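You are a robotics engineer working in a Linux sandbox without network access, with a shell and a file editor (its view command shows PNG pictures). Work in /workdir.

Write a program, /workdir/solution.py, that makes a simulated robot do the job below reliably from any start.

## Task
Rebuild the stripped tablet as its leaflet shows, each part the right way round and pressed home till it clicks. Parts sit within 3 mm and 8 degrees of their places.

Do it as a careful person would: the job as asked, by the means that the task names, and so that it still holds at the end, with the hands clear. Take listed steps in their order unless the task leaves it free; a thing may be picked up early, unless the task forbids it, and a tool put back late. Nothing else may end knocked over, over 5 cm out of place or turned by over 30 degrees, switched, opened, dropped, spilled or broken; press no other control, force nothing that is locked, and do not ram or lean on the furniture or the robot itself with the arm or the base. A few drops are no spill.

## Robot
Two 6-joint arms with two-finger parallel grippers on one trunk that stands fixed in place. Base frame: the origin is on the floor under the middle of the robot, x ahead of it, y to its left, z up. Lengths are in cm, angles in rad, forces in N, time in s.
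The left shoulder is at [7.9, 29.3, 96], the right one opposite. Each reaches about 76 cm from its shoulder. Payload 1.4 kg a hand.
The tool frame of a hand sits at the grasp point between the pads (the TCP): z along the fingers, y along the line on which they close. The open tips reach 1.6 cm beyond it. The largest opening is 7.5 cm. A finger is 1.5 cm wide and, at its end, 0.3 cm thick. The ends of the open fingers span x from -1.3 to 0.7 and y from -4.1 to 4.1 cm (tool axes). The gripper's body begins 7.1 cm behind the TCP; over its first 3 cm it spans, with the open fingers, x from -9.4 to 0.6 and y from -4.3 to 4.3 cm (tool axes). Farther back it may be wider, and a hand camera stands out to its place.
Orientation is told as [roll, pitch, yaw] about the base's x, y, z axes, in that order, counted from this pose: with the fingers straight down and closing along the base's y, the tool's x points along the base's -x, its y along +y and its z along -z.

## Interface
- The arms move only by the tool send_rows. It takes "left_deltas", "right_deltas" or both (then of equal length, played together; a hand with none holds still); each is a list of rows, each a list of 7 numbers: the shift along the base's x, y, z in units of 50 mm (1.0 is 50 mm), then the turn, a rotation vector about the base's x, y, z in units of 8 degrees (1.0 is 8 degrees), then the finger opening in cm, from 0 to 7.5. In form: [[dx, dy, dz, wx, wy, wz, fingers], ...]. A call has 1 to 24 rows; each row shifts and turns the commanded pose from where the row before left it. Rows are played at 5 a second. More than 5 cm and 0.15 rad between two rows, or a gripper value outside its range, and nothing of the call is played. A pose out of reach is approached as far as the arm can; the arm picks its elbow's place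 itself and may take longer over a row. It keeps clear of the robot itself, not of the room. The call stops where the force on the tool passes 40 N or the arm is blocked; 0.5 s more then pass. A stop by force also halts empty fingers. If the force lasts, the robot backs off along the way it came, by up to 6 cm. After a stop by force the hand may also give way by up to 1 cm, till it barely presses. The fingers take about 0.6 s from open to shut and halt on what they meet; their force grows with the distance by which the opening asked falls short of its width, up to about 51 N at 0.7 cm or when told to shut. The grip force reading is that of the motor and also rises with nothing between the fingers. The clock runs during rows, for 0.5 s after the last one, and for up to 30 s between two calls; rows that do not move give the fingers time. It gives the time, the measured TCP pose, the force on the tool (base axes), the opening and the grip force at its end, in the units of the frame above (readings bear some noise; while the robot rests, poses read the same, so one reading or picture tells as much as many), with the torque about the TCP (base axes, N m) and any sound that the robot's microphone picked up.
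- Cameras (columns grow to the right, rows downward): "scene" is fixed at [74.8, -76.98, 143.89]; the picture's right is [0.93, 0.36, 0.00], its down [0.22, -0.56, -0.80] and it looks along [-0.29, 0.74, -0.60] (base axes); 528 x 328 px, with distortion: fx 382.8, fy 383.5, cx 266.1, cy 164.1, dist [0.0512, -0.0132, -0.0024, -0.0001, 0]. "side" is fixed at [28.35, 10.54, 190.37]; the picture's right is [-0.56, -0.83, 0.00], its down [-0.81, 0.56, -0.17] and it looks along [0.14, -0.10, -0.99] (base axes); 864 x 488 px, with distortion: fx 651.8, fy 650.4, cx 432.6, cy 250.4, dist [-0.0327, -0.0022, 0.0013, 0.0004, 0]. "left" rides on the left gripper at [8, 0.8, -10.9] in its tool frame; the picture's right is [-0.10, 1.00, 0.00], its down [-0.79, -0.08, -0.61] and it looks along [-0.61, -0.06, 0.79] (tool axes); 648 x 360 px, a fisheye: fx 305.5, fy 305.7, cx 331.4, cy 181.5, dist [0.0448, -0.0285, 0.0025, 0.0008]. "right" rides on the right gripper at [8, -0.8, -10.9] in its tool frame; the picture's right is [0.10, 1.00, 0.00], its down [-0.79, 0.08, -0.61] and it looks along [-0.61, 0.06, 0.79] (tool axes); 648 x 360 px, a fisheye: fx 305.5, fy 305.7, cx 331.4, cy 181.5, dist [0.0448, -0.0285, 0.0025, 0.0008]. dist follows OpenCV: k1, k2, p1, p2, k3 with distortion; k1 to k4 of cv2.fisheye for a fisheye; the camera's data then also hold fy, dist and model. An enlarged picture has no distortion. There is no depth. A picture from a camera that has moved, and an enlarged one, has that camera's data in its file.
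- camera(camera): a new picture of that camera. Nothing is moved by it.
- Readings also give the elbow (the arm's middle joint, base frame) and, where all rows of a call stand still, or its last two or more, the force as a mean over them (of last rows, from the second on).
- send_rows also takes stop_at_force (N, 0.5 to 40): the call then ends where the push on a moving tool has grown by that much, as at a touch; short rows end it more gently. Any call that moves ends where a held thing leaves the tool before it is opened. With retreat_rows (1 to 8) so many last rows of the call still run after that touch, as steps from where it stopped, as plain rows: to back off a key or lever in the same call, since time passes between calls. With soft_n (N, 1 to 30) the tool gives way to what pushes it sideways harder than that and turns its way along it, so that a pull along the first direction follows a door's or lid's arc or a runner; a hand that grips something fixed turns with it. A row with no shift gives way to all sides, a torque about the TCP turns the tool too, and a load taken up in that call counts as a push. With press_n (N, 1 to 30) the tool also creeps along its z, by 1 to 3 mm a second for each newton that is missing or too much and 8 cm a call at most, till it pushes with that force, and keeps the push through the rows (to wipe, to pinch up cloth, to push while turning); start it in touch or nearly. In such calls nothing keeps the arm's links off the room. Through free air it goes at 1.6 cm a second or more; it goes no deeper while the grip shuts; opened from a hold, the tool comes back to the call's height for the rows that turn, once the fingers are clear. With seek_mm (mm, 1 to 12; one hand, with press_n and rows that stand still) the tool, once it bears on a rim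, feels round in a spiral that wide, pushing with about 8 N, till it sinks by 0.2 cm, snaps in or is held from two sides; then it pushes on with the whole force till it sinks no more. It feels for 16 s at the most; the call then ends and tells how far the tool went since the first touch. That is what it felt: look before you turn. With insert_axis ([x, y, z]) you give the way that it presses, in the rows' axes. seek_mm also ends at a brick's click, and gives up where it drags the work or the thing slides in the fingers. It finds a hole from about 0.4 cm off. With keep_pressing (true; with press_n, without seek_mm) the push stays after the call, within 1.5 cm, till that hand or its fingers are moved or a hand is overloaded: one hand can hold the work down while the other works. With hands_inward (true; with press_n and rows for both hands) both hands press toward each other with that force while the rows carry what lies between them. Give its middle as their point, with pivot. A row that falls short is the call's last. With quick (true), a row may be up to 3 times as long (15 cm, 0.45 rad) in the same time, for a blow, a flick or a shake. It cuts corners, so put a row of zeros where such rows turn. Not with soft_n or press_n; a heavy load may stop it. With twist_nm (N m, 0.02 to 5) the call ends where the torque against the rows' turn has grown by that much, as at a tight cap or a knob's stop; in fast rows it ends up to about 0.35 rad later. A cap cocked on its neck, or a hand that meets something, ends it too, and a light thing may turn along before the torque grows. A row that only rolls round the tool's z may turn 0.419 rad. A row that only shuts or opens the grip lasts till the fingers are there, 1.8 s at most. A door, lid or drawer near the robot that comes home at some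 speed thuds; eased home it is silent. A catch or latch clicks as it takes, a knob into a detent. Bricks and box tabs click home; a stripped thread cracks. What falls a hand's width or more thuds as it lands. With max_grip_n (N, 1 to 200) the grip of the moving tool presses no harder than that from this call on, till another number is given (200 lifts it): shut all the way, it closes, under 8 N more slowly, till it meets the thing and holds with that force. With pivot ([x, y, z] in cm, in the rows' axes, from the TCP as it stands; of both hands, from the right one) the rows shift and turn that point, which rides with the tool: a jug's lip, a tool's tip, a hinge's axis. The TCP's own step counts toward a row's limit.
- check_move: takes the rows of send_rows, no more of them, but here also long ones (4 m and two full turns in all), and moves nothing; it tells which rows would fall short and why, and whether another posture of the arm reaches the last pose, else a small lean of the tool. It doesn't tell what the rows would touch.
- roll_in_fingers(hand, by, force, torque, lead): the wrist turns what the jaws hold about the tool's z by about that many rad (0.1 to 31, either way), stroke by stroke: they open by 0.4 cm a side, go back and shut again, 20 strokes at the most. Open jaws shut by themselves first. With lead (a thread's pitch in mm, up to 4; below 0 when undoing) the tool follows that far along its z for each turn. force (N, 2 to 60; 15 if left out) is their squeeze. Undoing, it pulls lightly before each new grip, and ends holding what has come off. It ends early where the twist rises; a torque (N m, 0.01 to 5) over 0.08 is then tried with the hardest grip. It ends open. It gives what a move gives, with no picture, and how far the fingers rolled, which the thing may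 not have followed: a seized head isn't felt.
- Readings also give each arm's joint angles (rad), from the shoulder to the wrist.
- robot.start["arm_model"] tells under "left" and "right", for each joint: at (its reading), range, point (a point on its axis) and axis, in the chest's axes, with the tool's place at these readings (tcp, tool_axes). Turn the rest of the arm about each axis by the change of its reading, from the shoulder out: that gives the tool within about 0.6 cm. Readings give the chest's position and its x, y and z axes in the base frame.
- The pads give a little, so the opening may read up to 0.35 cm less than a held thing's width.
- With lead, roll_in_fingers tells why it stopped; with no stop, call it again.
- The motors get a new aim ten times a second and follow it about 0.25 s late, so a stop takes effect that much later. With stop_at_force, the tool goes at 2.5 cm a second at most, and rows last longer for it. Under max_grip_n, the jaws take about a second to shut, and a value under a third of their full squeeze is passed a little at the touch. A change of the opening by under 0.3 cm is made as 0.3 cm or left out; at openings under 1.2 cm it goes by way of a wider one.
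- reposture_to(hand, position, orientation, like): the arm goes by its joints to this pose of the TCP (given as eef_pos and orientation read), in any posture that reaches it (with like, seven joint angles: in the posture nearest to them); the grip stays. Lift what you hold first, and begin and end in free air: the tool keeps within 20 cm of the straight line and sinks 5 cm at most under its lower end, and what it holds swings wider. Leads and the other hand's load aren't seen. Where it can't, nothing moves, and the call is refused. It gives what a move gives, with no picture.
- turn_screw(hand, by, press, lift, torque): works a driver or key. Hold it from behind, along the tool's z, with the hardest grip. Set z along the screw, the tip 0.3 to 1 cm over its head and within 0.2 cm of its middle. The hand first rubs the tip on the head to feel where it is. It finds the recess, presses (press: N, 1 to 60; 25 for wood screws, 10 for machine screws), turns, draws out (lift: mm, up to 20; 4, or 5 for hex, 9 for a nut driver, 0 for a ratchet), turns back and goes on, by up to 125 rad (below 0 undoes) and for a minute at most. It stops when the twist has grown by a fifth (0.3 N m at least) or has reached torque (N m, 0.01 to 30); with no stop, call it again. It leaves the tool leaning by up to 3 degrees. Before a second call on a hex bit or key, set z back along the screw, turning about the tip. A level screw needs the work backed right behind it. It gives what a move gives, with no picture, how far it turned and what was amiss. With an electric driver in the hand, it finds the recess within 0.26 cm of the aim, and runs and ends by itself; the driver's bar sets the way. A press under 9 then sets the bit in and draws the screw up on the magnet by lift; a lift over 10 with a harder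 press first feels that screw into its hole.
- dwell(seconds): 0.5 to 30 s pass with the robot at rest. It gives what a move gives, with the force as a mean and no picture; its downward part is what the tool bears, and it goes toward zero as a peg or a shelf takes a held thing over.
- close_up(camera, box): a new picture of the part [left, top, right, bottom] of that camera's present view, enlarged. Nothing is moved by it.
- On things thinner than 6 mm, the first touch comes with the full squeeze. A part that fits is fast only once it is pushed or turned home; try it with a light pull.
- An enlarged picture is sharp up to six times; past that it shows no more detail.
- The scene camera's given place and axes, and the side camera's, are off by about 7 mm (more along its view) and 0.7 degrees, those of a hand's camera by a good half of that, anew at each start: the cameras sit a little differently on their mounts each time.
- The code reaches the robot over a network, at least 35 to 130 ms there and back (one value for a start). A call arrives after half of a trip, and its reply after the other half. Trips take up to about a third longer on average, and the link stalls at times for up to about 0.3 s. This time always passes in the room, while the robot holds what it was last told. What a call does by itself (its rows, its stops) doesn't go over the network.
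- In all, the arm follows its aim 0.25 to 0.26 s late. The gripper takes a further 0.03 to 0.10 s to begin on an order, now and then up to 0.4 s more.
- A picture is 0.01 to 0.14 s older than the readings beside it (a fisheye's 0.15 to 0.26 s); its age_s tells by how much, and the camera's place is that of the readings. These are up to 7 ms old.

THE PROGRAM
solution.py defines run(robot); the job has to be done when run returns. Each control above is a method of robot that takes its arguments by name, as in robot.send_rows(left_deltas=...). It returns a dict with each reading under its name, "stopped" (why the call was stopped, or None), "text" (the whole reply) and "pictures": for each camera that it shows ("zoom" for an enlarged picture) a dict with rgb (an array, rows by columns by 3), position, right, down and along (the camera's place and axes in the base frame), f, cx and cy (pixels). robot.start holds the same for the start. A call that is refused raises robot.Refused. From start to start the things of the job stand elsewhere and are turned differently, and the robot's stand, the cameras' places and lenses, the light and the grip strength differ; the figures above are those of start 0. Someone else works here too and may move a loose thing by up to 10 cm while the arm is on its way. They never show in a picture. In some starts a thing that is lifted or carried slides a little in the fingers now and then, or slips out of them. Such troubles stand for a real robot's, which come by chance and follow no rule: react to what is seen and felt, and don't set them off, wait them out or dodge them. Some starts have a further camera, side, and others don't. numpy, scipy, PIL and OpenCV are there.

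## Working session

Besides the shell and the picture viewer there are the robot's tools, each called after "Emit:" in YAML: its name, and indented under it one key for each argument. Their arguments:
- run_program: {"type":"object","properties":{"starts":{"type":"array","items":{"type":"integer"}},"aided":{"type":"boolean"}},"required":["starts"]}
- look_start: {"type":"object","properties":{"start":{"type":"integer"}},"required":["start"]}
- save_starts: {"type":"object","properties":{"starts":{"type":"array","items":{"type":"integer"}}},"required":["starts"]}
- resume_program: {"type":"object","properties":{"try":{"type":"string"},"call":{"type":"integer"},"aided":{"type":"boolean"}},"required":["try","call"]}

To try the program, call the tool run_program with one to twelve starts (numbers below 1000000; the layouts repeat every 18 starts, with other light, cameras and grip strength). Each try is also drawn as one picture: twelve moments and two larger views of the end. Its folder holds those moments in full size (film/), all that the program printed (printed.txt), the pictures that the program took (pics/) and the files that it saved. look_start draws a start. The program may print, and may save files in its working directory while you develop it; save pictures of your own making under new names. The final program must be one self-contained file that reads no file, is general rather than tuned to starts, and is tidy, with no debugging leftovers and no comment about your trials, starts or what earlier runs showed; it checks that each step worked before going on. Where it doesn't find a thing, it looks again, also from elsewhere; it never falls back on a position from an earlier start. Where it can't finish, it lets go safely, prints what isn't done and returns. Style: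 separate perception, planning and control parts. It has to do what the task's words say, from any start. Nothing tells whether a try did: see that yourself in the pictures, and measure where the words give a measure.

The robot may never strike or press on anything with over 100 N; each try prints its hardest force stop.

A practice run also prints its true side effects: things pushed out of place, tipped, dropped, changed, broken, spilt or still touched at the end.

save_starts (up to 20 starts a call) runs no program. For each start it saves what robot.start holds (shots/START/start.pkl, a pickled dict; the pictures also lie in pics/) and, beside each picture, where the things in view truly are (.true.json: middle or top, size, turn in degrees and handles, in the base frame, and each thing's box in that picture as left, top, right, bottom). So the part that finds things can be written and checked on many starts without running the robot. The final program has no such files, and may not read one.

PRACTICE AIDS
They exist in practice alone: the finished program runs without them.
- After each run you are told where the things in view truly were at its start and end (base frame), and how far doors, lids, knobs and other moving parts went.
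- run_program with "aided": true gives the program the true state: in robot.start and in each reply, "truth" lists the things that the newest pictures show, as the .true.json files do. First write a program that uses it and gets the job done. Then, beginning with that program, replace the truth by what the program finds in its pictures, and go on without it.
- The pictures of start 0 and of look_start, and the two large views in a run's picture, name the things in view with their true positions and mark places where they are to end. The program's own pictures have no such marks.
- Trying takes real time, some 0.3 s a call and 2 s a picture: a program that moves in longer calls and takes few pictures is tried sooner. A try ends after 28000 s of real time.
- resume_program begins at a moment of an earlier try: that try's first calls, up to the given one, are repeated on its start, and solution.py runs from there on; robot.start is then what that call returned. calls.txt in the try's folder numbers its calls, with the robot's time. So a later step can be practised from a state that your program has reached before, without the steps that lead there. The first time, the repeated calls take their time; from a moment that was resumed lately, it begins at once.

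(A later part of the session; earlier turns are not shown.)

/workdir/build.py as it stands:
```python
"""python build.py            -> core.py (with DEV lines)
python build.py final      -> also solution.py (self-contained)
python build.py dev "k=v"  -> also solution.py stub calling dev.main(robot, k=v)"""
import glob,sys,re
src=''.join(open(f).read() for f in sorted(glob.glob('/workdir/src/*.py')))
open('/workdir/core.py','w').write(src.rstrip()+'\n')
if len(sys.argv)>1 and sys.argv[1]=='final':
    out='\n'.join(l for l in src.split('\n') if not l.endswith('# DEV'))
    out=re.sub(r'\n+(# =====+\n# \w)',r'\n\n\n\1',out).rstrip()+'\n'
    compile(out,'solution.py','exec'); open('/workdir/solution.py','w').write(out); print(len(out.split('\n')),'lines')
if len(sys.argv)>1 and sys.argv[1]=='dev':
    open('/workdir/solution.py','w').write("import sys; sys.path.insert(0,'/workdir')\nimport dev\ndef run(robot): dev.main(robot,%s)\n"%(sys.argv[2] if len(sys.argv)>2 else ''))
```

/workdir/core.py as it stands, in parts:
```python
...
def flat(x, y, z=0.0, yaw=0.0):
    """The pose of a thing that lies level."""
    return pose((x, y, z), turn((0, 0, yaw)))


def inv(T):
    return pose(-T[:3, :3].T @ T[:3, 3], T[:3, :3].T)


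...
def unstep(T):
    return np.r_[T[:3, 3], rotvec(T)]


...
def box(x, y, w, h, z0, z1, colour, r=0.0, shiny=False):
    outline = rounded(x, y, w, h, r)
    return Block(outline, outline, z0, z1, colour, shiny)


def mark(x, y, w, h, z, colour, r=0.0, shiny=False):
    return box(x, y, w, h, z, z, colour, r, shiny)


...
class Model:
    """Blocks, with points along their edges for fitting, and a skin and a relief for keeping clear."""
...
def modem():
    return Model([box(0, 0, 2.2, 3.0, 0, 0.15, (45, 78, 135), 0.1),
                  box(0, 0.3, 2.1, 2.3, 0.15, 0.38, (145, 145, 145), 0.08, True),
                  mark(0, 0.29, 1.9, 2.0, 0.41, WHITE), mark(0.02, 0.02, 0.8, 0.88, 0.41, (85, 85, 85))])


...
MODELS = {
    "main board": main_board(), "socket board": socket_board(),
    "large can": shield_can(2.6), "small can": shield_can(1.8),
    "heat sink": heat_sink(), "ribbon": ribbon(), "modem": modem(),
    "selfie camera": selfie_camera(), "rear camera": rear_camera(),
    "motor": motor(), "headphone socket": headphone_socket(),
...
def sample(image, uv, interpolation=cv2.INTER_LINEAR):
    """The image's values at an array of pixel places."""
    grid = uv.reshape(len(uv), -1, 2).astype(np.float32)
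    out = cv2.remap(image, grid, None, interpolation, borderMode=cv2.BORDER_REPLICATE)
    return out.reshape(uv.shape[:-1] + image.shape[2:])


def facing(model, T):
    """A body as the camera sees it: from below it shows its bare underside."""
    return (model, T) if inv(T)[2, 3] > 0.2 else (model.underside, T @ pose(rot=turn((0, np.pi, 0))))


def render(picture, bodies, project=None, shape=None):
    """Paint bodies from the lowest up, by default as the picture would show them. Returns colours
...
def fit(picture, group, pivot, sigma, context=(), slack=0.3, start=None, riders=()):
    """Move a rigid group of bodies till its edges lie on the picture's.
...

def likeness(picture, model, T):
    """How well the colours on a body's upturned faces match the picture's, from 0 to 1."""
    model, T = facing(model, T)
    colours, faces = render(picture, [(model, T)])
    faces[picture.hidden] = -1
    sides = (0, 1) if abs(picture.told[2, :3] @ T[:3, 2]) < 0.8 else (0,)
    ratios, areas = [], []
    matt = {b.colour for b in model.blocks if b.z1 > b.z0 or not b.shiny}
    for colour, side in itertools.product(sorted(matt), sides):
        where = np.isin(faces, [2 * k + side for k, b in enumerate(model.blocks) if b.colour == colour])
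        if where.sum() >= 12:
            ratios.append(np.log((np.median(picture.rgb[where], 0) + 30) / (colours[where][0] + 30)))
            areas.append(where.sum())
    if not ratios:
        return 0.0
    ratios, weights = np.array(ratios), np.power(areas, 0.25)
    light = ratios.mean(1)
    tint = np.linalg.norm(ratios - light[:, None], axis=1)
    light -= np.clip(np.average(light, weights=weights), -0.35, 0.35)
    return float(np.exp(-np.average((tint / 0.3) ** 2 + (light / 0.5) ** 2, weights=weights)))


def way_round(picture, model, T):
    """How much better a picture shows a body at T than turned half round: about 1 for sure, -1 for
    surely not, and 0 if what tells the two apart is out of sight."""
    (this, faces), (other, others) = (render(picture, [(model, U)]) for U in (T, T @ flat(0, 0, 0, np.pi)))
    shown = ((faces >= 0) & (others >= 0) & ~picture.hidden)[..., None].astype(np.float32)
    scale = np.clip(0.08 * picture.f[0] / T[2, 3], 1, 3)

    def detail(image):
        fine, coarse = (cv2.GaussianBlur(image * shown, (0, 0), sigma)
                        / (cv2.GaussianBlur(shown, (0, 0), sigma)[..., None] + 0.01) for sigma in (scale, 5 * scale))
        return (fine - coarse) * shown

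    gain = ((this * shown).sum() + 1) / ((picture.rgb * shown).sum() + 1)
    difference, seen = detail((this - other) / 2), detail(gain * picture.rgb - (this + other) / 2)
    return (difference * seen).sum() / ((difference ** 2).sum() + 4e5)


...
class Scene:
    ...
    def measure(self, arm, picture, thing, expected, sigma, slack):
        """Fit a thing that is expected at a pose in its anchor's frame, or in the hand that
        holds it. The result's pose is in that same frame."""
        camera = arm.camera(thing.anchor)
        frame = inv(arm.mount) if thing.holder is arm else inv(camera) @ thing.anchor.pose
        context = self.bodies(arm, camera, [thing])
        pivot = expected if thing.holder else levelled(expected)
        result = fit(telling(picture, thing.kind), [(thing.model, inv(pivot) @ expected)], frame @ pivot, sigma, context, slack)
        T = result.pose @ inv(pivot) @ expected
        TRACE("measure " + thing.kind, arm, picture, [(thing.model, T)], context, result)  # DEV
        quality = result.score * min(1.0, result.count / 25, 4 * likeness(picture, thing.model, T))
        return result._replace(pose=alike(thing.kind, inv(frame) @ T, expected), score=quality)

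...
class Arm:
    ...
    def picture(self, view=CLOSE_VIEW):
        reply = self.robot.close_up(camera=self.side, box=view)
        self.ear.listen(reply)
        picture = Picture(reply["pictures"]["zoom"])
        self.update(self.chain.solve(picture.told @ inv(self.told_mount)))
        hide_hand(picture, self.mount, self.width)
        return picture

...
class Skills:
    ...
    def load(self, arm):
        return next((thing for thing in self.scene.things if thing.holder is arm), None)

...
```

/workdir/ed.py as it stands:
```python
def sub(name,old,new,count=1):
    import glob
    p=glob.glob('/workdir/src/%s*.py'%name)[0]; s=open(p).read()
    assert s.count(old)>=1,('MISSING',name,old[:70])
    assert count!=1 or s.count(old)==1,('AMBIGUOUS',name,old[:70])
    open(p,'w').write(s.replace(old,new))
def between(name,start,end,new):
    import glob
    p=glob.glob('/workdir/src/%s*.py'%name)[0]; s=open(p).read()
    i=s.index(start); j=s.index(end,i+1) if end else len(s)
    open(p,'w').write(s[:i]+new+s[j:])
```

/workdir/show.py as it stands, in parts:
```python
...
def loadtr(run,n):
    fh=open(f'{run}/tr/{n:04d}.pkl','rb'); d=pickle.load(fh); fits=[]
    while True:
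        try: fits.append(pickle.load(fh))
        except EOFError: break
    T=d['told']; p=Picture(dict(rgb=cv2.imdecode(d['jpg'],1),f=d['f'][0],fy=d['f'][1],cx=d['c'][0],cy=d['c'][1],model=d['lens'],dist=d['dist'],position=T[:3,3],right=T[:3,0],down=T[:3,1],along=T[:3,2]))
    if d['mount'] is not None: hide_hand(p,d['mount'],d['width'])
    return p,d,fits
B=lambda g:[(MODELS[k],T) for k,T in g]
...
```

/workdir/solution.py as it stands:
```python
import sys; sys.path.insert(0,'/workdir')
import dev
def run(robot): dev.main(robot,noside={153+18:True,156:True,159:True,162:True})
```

View /workdir/v/a.png

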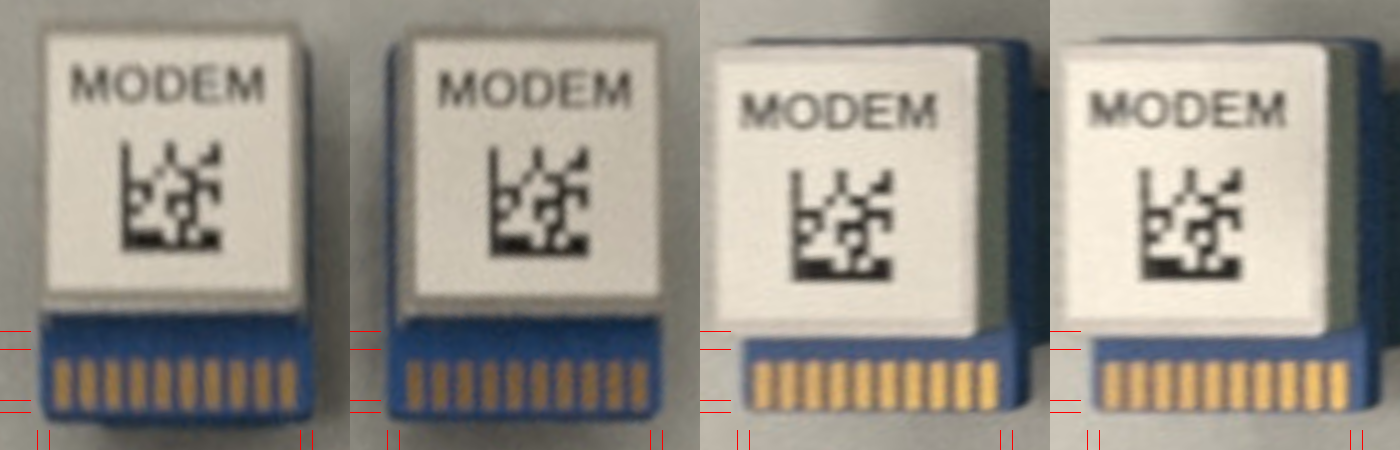

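```bash
cd /workdir; cp core.py core_old.py; cat > e45.py <<'E'
from ed import *
sub('10','''    return Model([box(0, 0, 2.2, 3.0, 0, 0.15, (45, 78, 135), 0.1),
''','''    return Model([box(0, 0, 2.2, 3.0, 0, 0.15, (45, 78, 135), 0.1), mark(0, -1.27, 1.94, 0.38, 0.15, (140, 120, 98), 0, True),
''')
sub('10','mark(0.02, 0.02, 0.8, 0.88, 0.41, (85, 85, 85))','mark(0.02, 0.02, 0.8, 0.88, 0.41, (115, 115, 112))')
between('20','def likeness(','def way_round(','''def likeness(picture, model, T, shades=(1.0,)):
    """How well the colours on a body's upturned faces match the picture's, from 0 to 1,
    in the best of some shades that it may lie in."""
    model, T = facing(model, T)
    colours, faces = render(picture, [(model, T)])
    faces[picture.hidden] = -1
    sides = (0, 1) if abs(picture.told[2, :3] @ T[:3, 2]) < 0.8 else (0,)
    patches = []
    matt = {b.colour for b in model.blocks if b.z1 > b.z0 or not b.shiny}
    for colour, side in itertools.product(sorted(matt), sides):
        where = np.isin(faces, [2 * k + side for k, b in enumerate(model.blocks) if b.colour == colour])
        if where.sum() >= 12:
            patches.append((np.median(picture.rgb[where], 0), colours[where][0], where.sum() ** 0.25))
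    if not patches:
        return 0.0
    seen, painted, weights = map(np.array, zip(*patches))

    def match(shade):
        ratios = np.log((seen / shade + 30) / (painted + 30))
        light = ratios.mean(1)
        tint = np.linalg.norm(ratios - light[:, None], axis=1)
        light -= np.clip(np.average(light, weights=weights), -0.35, 0.35)
        return float(np.exp(-np.average((tint / 0.3) ** 2 + (light / 0.5) ** 2, weights=weights)))

    return max(map(match, shades))


''')
sub('25','''        quality = result.score * min(1.0, result.count / 25, 4 * likeness(picture, thing.model, T))
''','''        quality = result.score * min(1.0, result.count / 25, 4 * likeness(picture, thing.model, T, (1.0, 0.4)))
''')
E
python e45.py; python build.py; cat > t78.py <<'E'
from show import *
import core_old,random
np.set_printoptions(precision=3,suppress=True)
a,b=(pickle.load(open('t74_%d.pkl'%k,'rb')) for k in (0,1))
for k in ('motor','antenna','selfie camera','socket board','headphone socket','modem'):
    out=[]
    for l,run,n,s in sorted(a[k]+b[k])[:10]:
        p,d,fits=loadtr('runs/'+run,n); x=max([x for x in fits if x[0]=='measure '+k],key=lambda x:x[3])
        out.append('%.2f>%.2f'%(l,likeness(p,MODELS[k],x[1][0][1],(1,0.4))))
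    print(k,*out)
random.seed(0); R=[]
for l,run,n,s in random.sample(a['modem']+b['modem'],120):
    p,d,fits=loadtr('runs/'+run,n); x=max([x for x in fits if x[0]=='measure modem'],key=lambda x:x[3]); T=x[1][0][1]
    G=T@flat(*np.random.normal(0,0.08,2),0,np.random.normal(0,0.03))
    o,w=(fit(p,[(m,np.eye(4))],G,(0.35,0.35,0.03,0.006,0.006,0.1),B(x[2]),0.35) for m in (core_old.MODELS['modem'],MODELS['modem']))
    R.append((o.score,w.score,likeness(p,core_old.MODELS['modem'],T),likeness(p,MODELS['modem'],w.pose),*unstep(inv(o.pose)@w.pose)[[0,1,5]],*unstep(inv(T)@o.pose)[[0,1]],*unstep(inv(T)@w.pose)[[0,1]]))
R=np.array(R); print('old new likeold likenew dx dy dyaw | old err | new err'); print(np.percentile(R,[0,5,50,95,100],axis=0))
E
python t78.py
```

```text
motor 0.07>0.34 0.08>0.19 0.08>0.24 0.09>0.20 0.09>0.37 0.09>0.24 0.09>0.37 0.10>0.33 0.12>0.27 0.12>0.29
antenna 0.17>0.60 0.17>0.56 0.18>0.48 0.20>0.58 0.21>0.65 0.22>0.77 0.24>0.56 0.25>0.71 0.26>0.73 0.27>0.63
selfie camera 0.18>0.57 0.19>0.55 0.22>0.89 0.23>0.91 0.23>0.62 0.23>0.61 0.23>0.57 0.24>0.83 0.24>0.60 0.25>0.59
socket board 0.20>0.20 0.20>0.20 0.21>0.21 0.21>0.21 0.22>0.27 0.23>0.24 0.23>0.25 0.23>0.24 0.24>0.25 0.25>0.27
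headphone socket 0.20>0.62 0.28>0.74 0.28>0.28 0.28>0.29 0.30>0.79 0.32>0.50 0.33>0.48 0.33>0.35 0.35>0.53 0.35>0.83
modem 0.15>0.57 0.16>0.54 0.17>0.62 0.23>0.67 0.24>0.72 0.25>0.60 0.27>0.77 0.28>0.64 0.29>0.73 0.31>0.71
old new likeold likenew dx dy dyaw | old err | new err
[[ 0.423  0.488  0.169  0.547 -0.031 -0.19  -0.004 -0.172 -0.238 -0.02
  -0.194]
 [ 0.707  0.715  0.331  0.603 -0.008 -0.005 -0.002 -0.002 -0.012 -0.005
  -0.009]
 [ 0.798  0.787  0.603  0.868 -0.     0.    -0.     0.    -0.    -0.
  -0.001]
 [ 0.926  0.908  0.843  0.962  0.002  0.022  0.002  0.006  0.014  0.006
   0.03 ]
 [ 0.958  0.939  0.894  0.986  0.171  0.223  0.004  0.057  0.198  0.04
   0.192]]
```

```bash
cd /workdir; ls | head -150; cat build.py; wc -l src/*; cat solution.py | head -40
```

```text
__pycache__
a.out
alltrue.txt
am.py
an1.py
an10.py
an11.py
an2.py
an3.py
an4.py
an5.py
an6.py
an7.py
an8.py
an9.py
b.out
ba.py
build.py
cal1.py
cal2.py
common.py
core.py
core_old.py
dev.py
devlib.py
e1.py
e10.py
e11.py
e12.py
e13.py
e14.py
e15.py
e16.py
e17.py
e18.py
e19.py
e2.py
e20.py
e21.py
e22.py
e23.py
e24.py
e25.py
e26.py
e27.py
e28.py
e29.py
e3.py
e30.py
e31.py
e32.py
e33.py
e34.py
e35.py
e36.py
e37.py
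e38.py
e38b.py
e38c.py
e38d.py
e38e.py
e39.py
e4.py
e40.py
e41.py
e42.py
e43.py
e44.py
e45.py
e5.py
e6.py
e7.py
e8.py
e9.py
ed.py
endv.py
exp_near.py
exp_pick1.py
final_028.py
fz.out
geo.py
hb.out
hb.pkl
hb.py
hb2.py
hb3.py
hb4.py
hk_95.py
hk_cover.py
hk_drop.py
hk_kick.py
hk_motor.py
hk_opts.py
layouts.pkl
lg.py
mont.py
pics
plt.py
runs
shots
show.py
sm.py
solution.py
src
src_020
src_022
src_026
src_027
src_029
src_031
src_034
src_036
src_038
src_042
src_050
start0
sx.py
t1.py
t10.py
t11.py
t12.py
t13.py
t14.py
t15.py
t16.py
t17.py
t18.py
t19.py
t2.py
t20.py
t21.py
t22.py
t23.py
t24.py
t25.py
t26.py
t27.py
t28.py
t3.py
t30.py
t31.py
t32.py
t33.py
t34.py
t35.py
t36.py
t37.py
t38.py
t39.py
"""python build.py            -> core.py (with DEV lines)
python build.py final      -> also solution.py (self-contained)
python build.py dev "k=v"  -> also solution.py stub calling dev.main(robot, k=v)"""
import glob,sys,re
src=''.join(open(f).read() for f in sorted(glob.glob('/workdir/src/*.py')))
open('/workdir/core.py','w').write(src.rstrip()+'\n')
if len(sys.argv)>1 and sys.argv[1]=='final':
    out='\n'.join(l for l in src.split('\n') if not l.endswith('# DEV'))
    out=re.sub(r'\n+(# =====+\n# \w)',r'\n\n\n\1',out).rstrip()+'\n'
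    compile(out,'solution.py','exec'); open('/workdir/solution.py','w').write(out); print(len(out.split('\n')),'lines')
if len(sys.argv)>1 and sys.argv[1]=='dev':
    open('/workdir/solution.py','w').write("import sys; sys.path.insert(0,'/workdir')\nimport dev\ndef run(robot): dev.main(robot,%s)\n"%(sys.argv[2] if len(sys.argv)>2 else ''))
   115 src/00_head.py
   284 src/10_catalogue.py
   515 src/20_vision.py
   319 src/25_scene.py
    87 src/30_kinematics.py
   353 src/35_planner.py
   237 src/40_arm.py
   481 src/50_skills.py
   440 src/60_job.py
  2831 total
import sys; sys.path.insert(0,'/workdir')
import dev
def run(robot): dev.main(robot,noside={153+18:True,156:True,159:True,162:True})
```

```bash
cd /workdir; cat src/00_head.py src/10_catalogue.py
```

```text
"""Rebuild the stripped tablet in the order of its leaflet.

Layout of this file
  geometry    rigid transforms
  catalogue   shape, print and seat of every part, and the order of the leaflet
  perception  pictures, search and edge fitting of the catalogue's models
  planning    arm kinematics, choice of hand and grip
  control     friction-aware arm motion, looking, picking, placing, pressing
  job         the leaflet's steps with their checks and retries

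Lengths are in cm, angles in rad, forces in N.
"""
import contextlib
import copy
import functools
import itertools
import re
from collections import namedtuple

import cv2
import numpy as np
from scipy.linalg import block_diag, eigh
from scipy.spatial.transform import Rotation


# ============================================================================
# Geometry
# ============================================================================

def pose(xyz=(0, 0, 0), rot=None):
    """A 4x4 transform from a position and a rotation matrix."""
    T = np.eye(4)
    T[:3, 3] = xyz
    if rot is not None:
        T[:3, :3] = rot
    return T


def turn(rotvec):
    return cv2.Rodrigues(np.asarray(rotvec, float))[0]


def rotvec(R):
    return Rotation.from_matrix(R[:3, :3]).as_rotvec()


def flat(x, y, z=0.0, yaw=0.0):
    """The pose of a thing that lies level."""
    return pose((x, y, z), turn((0, 0, yaw)))


def inv(T):
    return pose(-T[:3, :3].T @ T[:3, 3], T[:3, :3].T)


def apply(T, points):
    return np.asarray(points, float) @ T[:3, :3].T + T[:3, 3]


def step(xi):
    """A small motion (shift, rotation vector) as a transform."""
    return pose(xi[:3], turn(xi[3:]))


def unstep(T):
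    return np.r_[T[:3, 3], rotvec(T)]


def wrap(angle):
    return (angle + np.pi) % (2 * np.pi) - np.pi


def yaw_of(T):
    return np.arctan2(T[1, 0] - T[0, 1], T[0, 0] + T[1, 1])


def tilt_of(T):
    return np.arccos(np.clip(T[2, 2], -1, 1))


def levelled(T, z=None):
    return flat(T[0, 3], T[1, 3], T[2, 3] if z is None else z, yaw_of(T))


def lifted(T, height):
    return flat(0, 0, height) @ T


def at_height(T, camera, z):
    """A pose moved along a camera's line of sight to a height."""
    eye, ray = camera[:3, 3], T[:3, 3] - camera[:3, 3]
    return pose(eye + ray * (z - eye[2]) / ray[2], T[:3, :3])


def apart(A, B):
    """Distance between two poses as seen from above."""
    return np.linalg.norm(A[:2, 3] - B[:2, 3])


def angle_between(A, B):
    return np.arccos(np.clip((np.sum(A[:3, :3] * B[:3, :3]) - 1) / 2, -1, 1))


def unit(v):
    return v / np.maximum(np.linalg.norm(v, axis=-1, keepdims=True), 1e-9)


class Setback(Exception):
    """A step did not go as meant; the job takes stock and tries again."""
def TRACE(*args): pass  # DEV
def LOG(*args): pass  # DEV
def MOTION(*args): pass  # DEV
def REPORT(*args): pass  # DEV
def TRUTH(*args): pass  # DEV
def CHECKPOINT(*args): pass  # DEV

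# ============================================================================
# Catalogue
# ============================================================================
# A model is a pile of upright prisms in painting order; a print is a prism of
# no height. Its frame lies at the middle of its underside, turned as in the
# leaflet: x to the right, y towards the main board's end, z up.

Block = namedtuple("Block", "outline foot z0 z1 colour shiny")

BLACK, DARK, SILVER, WHITE = (35, 35, 37), (66, 66, 70), (190, 190, 190), (215, 212, 208)
GOLD, ORANGE, RED, YELLOW = (200, 170, 75), (195, 100, 35), (180, 50, 48), (195, 170, 55)
GREEN, BLUE, PURPLE, COPPER = (55, 125, 72), (55, 92, 150), (118, 68, 145), (190, 108, 55)
GREY, WALL, MAT, BENCH = (165, 165, 165), (46, 46, 48), (52, 98, 94), (195, 190, 170)

WALL_TOP = 0.125        # height of the guide walls round a seat


def rounded(x, y, w, h, r=0.0):
    """Anticlockwise outline of a rectangle with rounded corners."""
    if r == 0:
        return np.array([(x + w / 2, y + h / 2), (x - w / 2, y + h / 2),
                         (x - w / 2, y - h / 2), (x + w / 2, y - h / 2)])
    rx, ry = min(r, w / 2), min(r, h / 2)
    count = 3 if r < 0.2 else 5 if r < 1.5 else 10
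    points = []
    for k, (sx, sy) in enumerate(((1, 1), (-1, 1), (-1, -1), (1, -1))):
        for a in np.linspace(k, k + 1, count) * np.pi / 2:
            points.append((x + sx * (w / 2 - rx) + rx * np.cos(a),
                           y + sy * (h / 2 - ry) + ry * np.sin(a)))
    points = np.array(points)
    return points[np.linalg.norm(points - np.roll(points, 1, 0), axis=1) > 1e-6]


def box(x, y, w, h, z0, z1, colour, r=0.0, shiny=False):
    outline = rounded(x, y, w, h, r)
    return Block(outline, outline, z0, z1, colour, shiny)


def mark(x, y, w, h, z, colour, r=0.0, shiny=False):
    return box(x, y, w, h, z, z, colour, r, shiny)


def fence(x, y, w, h, z0, z1, bevel, colour):
    """The bevelled guide walls round a seat; long sides have only their ends walled."""
    walls, outer = [], 0.095 + bevel
    for side, (length, across, order) in itertools.product((-1, 1), ((w, h, 1), (h, w, -1))):
        for at, run in [(0, length)] if length < 2.4 else [(length / 2 - 0.3, 0.6), (0.3 - length / 2, 0.6)]:
            top, foot = (rounded(*np.add((x, y), (at, side * (across / 2 + outer - thick / 2))[::order]),
                                 *(run, thick)[::order]) for thick in (0.055, 0.055 + bevel))
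            walls.append(Block(top, foot, z0, z1, colour, False))
    return walls


class Model:
    """Blocks, with points along their edges for fitting, and a skin and a relief for keeping clear."""

    CELL = 0.05

    def __init__(self, blocks, level=0.0):
        self.blocks = blocks
        self.level = level      # it is painted over whatever lies lower than this above its underside
        rows = []
        for index, b in enumerate(blocks):
            for lower, (outline, z) in enumerate([(b.outline, b.z1), (b.foot, b.z0)][:1 + (b.z1 > b.z0)]):
                for start, end in zip(outline, np.roll(outline, -1, 0)):
                    length = np.linalg.norm(end - start)
                    count = max(1, int(length / 0.1))
                    at = start + np.outer((np.arange(count) + 0.5) / count, end - start)
                    rest = (z, *(end - start) / length, 0, index, lower)
                    rows.append(np.c_[at, np.tile(rest, (count, 1))])
        rows = np.vstack(rows)
        self.points, self.tangents = rows[:, :3], rows[:, 3:6]
        self.owner, self.lower = rows[:, 6].astype(int), rows[:, 7] > 0
        self.shiny = np.array([b.shiny for b in blocks])[self.owner]
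        self.low, self.high = self.points.min(0), self.points.max(0)
        self.size = self.high - self.low
        self.radius = np.linalg.norm(self.points[:, :2], axis=1).max()
        self.middle = np.array([0, 0, self.high[2] / 2])
        self.corners = np.c_[rounded(0, 0, *self.size[:2]), np.zeros(4)]
        solid = np.array([b.z1 > b.z0 for b in blocks])[self.owner]
        centres = np.array([b.outline.mean(0) for b in blocks])[self.owner]
        rim, inward = self.points[solid], np.c_[centres - self.points[:, :2], np.zeros(len(centres))][solid]
        self.skin = np.vstack([(rim + share * inward)[::stride] for share, stride in ((0, 2), (0.35, 3), (0.7, 5))])
        self.relief = np.full((self.size[1::-1] / self.CELL).astype(int) + 5, -9, np.float32)
        for b in blocks:
            cv2.fillConvexPoly(self.relief, self.cells(b.foot).astype(np.int32), b.z1)

    def underside(self):
        """The model without its print, turned over about its y axis."""
        return Model([b._replace(outline=b.foot[::-1] * (-1, 1), foot=b.outline[::-1] * (-1, 1), z0=-b.z1, z1=-b.z0)
                      for b in self.blocks[::-1] if b.z1 > b.z0], self.level)

    def cells(self, points):
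        return np.round((points[:, :2] - self.low[:2]) / self.CELL).astype(int) + 2

    def height(self, points):
        """The top surface's height over each point; far below where there is none."""
        column, row = np.clip(self.cells(points), 0, np.array(self.relief.shape[::-1]) - 1).T
        return self.relief[row, column]


def main_board():
    top = 0.28
    return Model([box(0, 0, 9.2, 4.0, 0, 0.23, (50, 103, 62), 0.2),
                  mark(0, 0, 5.8, 3.8, top, (38, 92, 52)),
                  mark(-1.39, 0.53, 1.63, 1.22, top, BLACK), mark(1.8, 0.57, 1.05, 1.15, top, BLACK),
                  mark(0, -1.25, 1.3, 0.55, top, GOLD),
                  *fence(-1.4, 0.6, 2.6, 2.2, top, 0.33, 0.04, SILVER),
                  *fence(1.8, 0.6, 1.8, 2.2, top, 0.33, 0.04, SILVER)])


def socket_board():
    return Model([box(0, 0, 4.4, 1.6, 0, 0.21, BLUE, 0.1), mark(0, 0.43, 1.02, 0.47, 0.22, GOLD),
                  box(0, -0.43, 0.85, 0.66, 0.21, 0.5, SILVER, 0.05, True)])


def shield_can(w):
    holes = [mark(i * w * 0.228, j * 0.5, w * 0.092, 0.2, 0.29, (55, 55, 60), 1.0)
             for i in (-1, 0, 1) for j in (-1, 0, 1)]
    return Model([box(0, 0, w - 0.02, 2.17, 0, 0.25, SILVER, 0.08, True), *holes])


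def heat_sink():
    outer_fins = [box(0, side * 1.01, 5.54, 0.17, 0.14, 0.3, COPPER) for side in (-1, 1)]
    return Model([box(0, 0, 5.6, 2.2, 0, 0.14, COPPER, 0.08), *outer_fins])


def ribbon():
    top = 0.34
    corners = np.array([(0, 4.3), (-0.42, 3.45), (0.42, 3.45)])
    arrow = Block(corners, corners, top, top, WHITE, False)
    return Model([box(0, -5.0, 1.4, 0.7, 0, top, BLACK), box(0, 5.0, 1.4, 0.7, 0, top, DARK, 0, True),
                  box(0, 0, 1.2, 9.3, top - 0.03, top, (180, 100, 32)), arrow])


def modem():
    return Model([box(0, 0, 2.2, 3.0, 0, 0.15, (45, 78, 135), 0.1), mark(0, -1.27, 1.94, 0.38, 0.15, (140, 120, 98), 0, True),
                  box(0, 0.3, 2.1, 2.3, 0.15, 0.38, (145, 145, 145), 0.08, True),
                  mark(0, 0.29, 1.9, 2.0, 0.41, WHITE), mark(0.02, 0.02, 0.8, 0.88, 0.41, (115, 115, 112))])


def selfie_camera():
    return Model([box(0, 0, 1.1, 1.6, 0, 0.52, PURPLE, 0.1), mark(0, 0.2, 0.34, 0.34, 0.54, WHITE, 1.0),
                  mark(0, -0.58, 0.92, 0.36, 0.54, (175, 100, 65))])


def rear_camera():
    return Model([box(0, 0, 1.4, 1.9, 0, 0.7, BLACK, 0.1), mark(0, -0.72, 1.22, 0.36, 0.7, (185, 110, 68))])


def motor():
    return Model([box(0, 0, 1.3, 1.3, 0, 0.46, RED, 0.65), mark(0, 0, 1.0, 1.0, 0.47, SILVER, 0.5, True)])


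def headphone_socket():
    return Model([box(0, 0, 1.6, 1.0, 0, 0.57, GREEN, 0.1), mark(0.48, 0, 0.42, 0.82, 0.59, GOLD, 0, True)])


def antenna():
    top, copper = 0.54, (175, 135, 65)
    trace = [(-1.15, 0.03, 0.11, 0.6), (-0.86, 0.27, 0.68, 0.11), (-0.56, 0, 0.11, 0.64),
             (-0.29, -0.27, 0.64, 0.11), (-0.02, 0, 0.11, 0.64), (0.26, 0.27, 0.66, 0.11)]
    return Model([box(0, 0, 2.8, 1.0, 0, top, (205, 200, 190), 0.1, True), mark(0.98, 0, 0.52, 0.52, top, RED, 0.26),
                  *[mark(*t, top, copper) for t in trace]])


def speaker():
    top = 0.73
    slots = [mark(0, 0.19 + 0.232 * k, 1.1, 0.11, top, BLACK) for k in range(6)]
    return Model([box(0, 0, 2.0, 3.6, 0, 0.7, (45, 45, 45), 0.15), mark(0, 0.75, 1.55, 1.65, top, SILVER, 0.3),
                  *slots, mark(-0.36, -1.39, 0.37, 0.36, top, GOLD), mark(0.36, -1.39, 0.37, 0.36, top, GOLD)])


def battery():
    top = 0.64
    return Model([box(0, 0, 5.6, 8.4, 0, top, (185, 183, 182), 0.15, True),
                  mark(0, 3.94, 5.42, 0.33, top, YELLOW), mark(0, -3.94, 5.42, 0.33, top, YELLOW),
                  mark(0, 3.95, 1.6, 0.5, top, RED), mark(1.52, 2.62, 1.31, 1.31, top, (115, 113, 112))])


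def cover():
    top = 0.88
    feet = [mark(sx * 10.78, sy * 6.8, 2.0, 2.0, 0.99, ORANGE, 0.7) for sx, sy in ((-1, -1), (1, -1), (1, 1))]
    posts = [box(0, sy * 2.62, 2.0, 0.8, 1.05, 2.38, ORANGE, 0.1) for sy in (-1, 1)]
    return Model([box(0, 0, 24, 16, 0, top, DARK, 1.2), *feet, mark(-11.13, 7.1, 1.2, 1.2, 0.99, ORANGE, 0.4),
                  mark(-9.2, 5.71, 1.7, 1.72, 1.02, (140, 140, 140), 0.85),
                  mark(-9.2, 5.71, 1.3, 1.3, 1.04, BLACK, 0.65),
                  mark(0, 0, 6.86, 6.86, 0.99, (40, 40, 43), 3.42), *posts,
                  box(0, 0, 2.36, 6.18, 2.38, 3.11, ORANGE, 0.2)], top)


MODELS = {
    "main board": main_board(), "socket board": socket_board(),
    "large can": shield_can(2.6), "small can": shield_can(1.8),
    "heat sink": heat_sink(), "ribbon": ribbon(), "modem": modem(),
    "selfie camera": selfie_camera(), "rear camera": rear_camera(),
    "motor": motor(), "headphone socket": headphone_socket(),
    "antenna": antenna(), "speaker": speaker(), "battery": battery(), "cover": cover(),
}

# Parts that look the same after this much of a turn.
SYMMETRY = {"large can": np.pi, "small can": np.pi, "heat sink": np.pi, "motor": 0.01}

# How a part is handled: the height of the fingertips above its underside, the size of what
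# they close on, where it is pressed home, and along which axis its seat leaves them no room.
Handling = namedtuple("Handling", "tips size spots cramped", defaults=(None, ((0, 0),), None))
HANDLING = {
    "main board": Handling(-0.12), "socket board": Handling(-0.12, spots=((0, -0.4),), cramped=1),
    "large can": Handling(-0.12), "small can": Handling(-0.12), "heat sink": Handling(-0.12),
    "ribbon": Handling(0.0, spots=((0, 0), (0, 5.0), (0, -5.0))),
    "modem": Handling(-0.06), "selfie camera": Handling(0.14), "rear camera": Handling(0.25),
    "motor": Handling(0.0), "headphone socket": Handling(0.17), "antenna": Handling(0.15),
    "speaker": Handling(0.25), "battery": Handling(0.24),
    "cover": Handling(1.9, (2.36, 6.18), ((0, 0), (-8, -3), (8, 3))),
}

# The leaflet's steps in order: the kind of part, the middle of its underside
# in the shell (whose frame lies on its floor), and the colour that marks it.
# Those of ON_MAIN_BOARD follow that board's play in its own seat.
Seat = namedtuple("Seat", "kind at colour")
SEATS = [
    Seat("main board", (0, 5.4, 0), GREEN), Seat("socket board", (0, -6.6, 0), BLUE),
    Seat("large can", (-1.4, 6.0, 0.23), None), Seat("small can", (1.8, 6.0, 0.23), None),
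    Seat("heat sink", (0, 6.0, 0.55), None),
    Seat("ribbon", (0, -1.05, 0.27), None),
    Seat("modem", (-9.4, 1.4, 0), WHITE), Seat("selfie camera", (-6.4, 6.2, 0), PURPLE),
    Seat("rear camera", (-9.2, 5.6, 0), BLACK),
    Seat("motor", (8.4, -1.0, 0), RED), Seat("headphone socket", (10.6, 0.2, 0), GREEN),
    Seat("antenna", (7.4, 6.6, 0), (205, 190, 145)), Seat("antenna", (9.6, 3.6, 0), (205, 190, 145)),
    Seat("speaker", (-9.2, -5.0, 0), BLACK), Seat("speaker", (9.2, -5.0, 0), BLACK),
    Seat("battery", (-4.0, -1.2, 0), YELLOW), Seat("battery", (4.0, -1.2, 0), YELLOW),
    Seat("cover", (0, 0, 0.13), None),
]
ON_MAIN_BOARD = "large can", "small can", "heat sink"

PROUD = 0.11            # a part stands this far above its seat till it clicks
MAT_TOP = 74.2          # height of the work mat
MAT_THICKNESS = 0.2
MAT_MIDDLE, MAT_HALF = (0, 1), (44, 19)     # the mat's extent round the place where the shell is laid out
SHELL_FLOOR = 0.35      # the shell's floor above the mat
TRAY_FLOOR = 0.45       # a tray's floor above the mat
PEDESTAL = 0.72         # a part on its pedestal above the tray's floor


def shell():
    blocks = [box(0, 0, 24, 16, -SHELL_FLOOR, 0.13, WALL, 1.2), mark(0, 0, 23.56, 15.56, 0.02, GREY, 1.0)]
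    for seat in SEATS:
        if seat.colour:
            (x, y, _), (w, h, _) = seat.at, MODELS[seat.kind].size
            blocks += [mark(x, y, 0.6 * w, 0.6 * h, 0, seat.colour), *fence(x, y, w, h, 0, WALL_TOP, 0.095, WALL)]
    for side in (-1, 1):        # the clips for the cover
        blocks += [box(side * 11.68, y, 0.2, 1.0, 0, 0.32, WALL) for y in (-2.18, 5.82)]
        blocks += [box(side * 5.54, y, 1.0, 0.2, 0, 0.32, WALL) for y in (-7.7, 7.67)]
    return Model(blocks, -9)


def tray(rows):
    """A tray's model and its pedestals as (kind, x, y); parts lie 3 cm apart in centred rows."""
    sizes = [np.array([MODELS[kind].size[:2] for kind in row]) for row in rows]
    widths = [s[:, 0].sum() + 3 * (len(s) - 1) for s in sizes]
    depth = sum(s[:, 1].max() + 3 for s in sizes) - 3
    blocks, places = [box(0, 0, max(widths) + 1.6, depth + 1.6, -0.33, 0, GREY, 0.5)], []
    y = -depth / 2
    for row, size, width in zip(rows, sizes, widths):
        x, middle = -width / 2, y + size[:, 1].max() / 2
        for kind, (w, h) in zip(row, size):
            places.append((kind, x + w / 2, middle))
            foot = max(w - 1, 0.7 * w), max(h - 1, 0.7 * h)
            blocks.append(box(x + w / 2, middle, *foot, 0, PEDESTAL - 0.05, (58, 98, 138)))
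            x += w + 3
        y += size[:, 1].max() + 3
    return Model(blocks, -9), places


MODELS["shell"] = shell()
TRAYS = {}
MODELS["large tray"], TRAYS["large tray"] = tray([
    ["large can", "small can", "heat sink", "modem"], ["main board", "socket board", "motor"],
    ["battery", "battery", "ribbon"]])
MODELS["small tray"], TRAYS["small tray"] = tray([
    ["rear camera", "selfie camera", "headphone socket", "antenna"], ["speaker", "speaker", "antenna"]])
```

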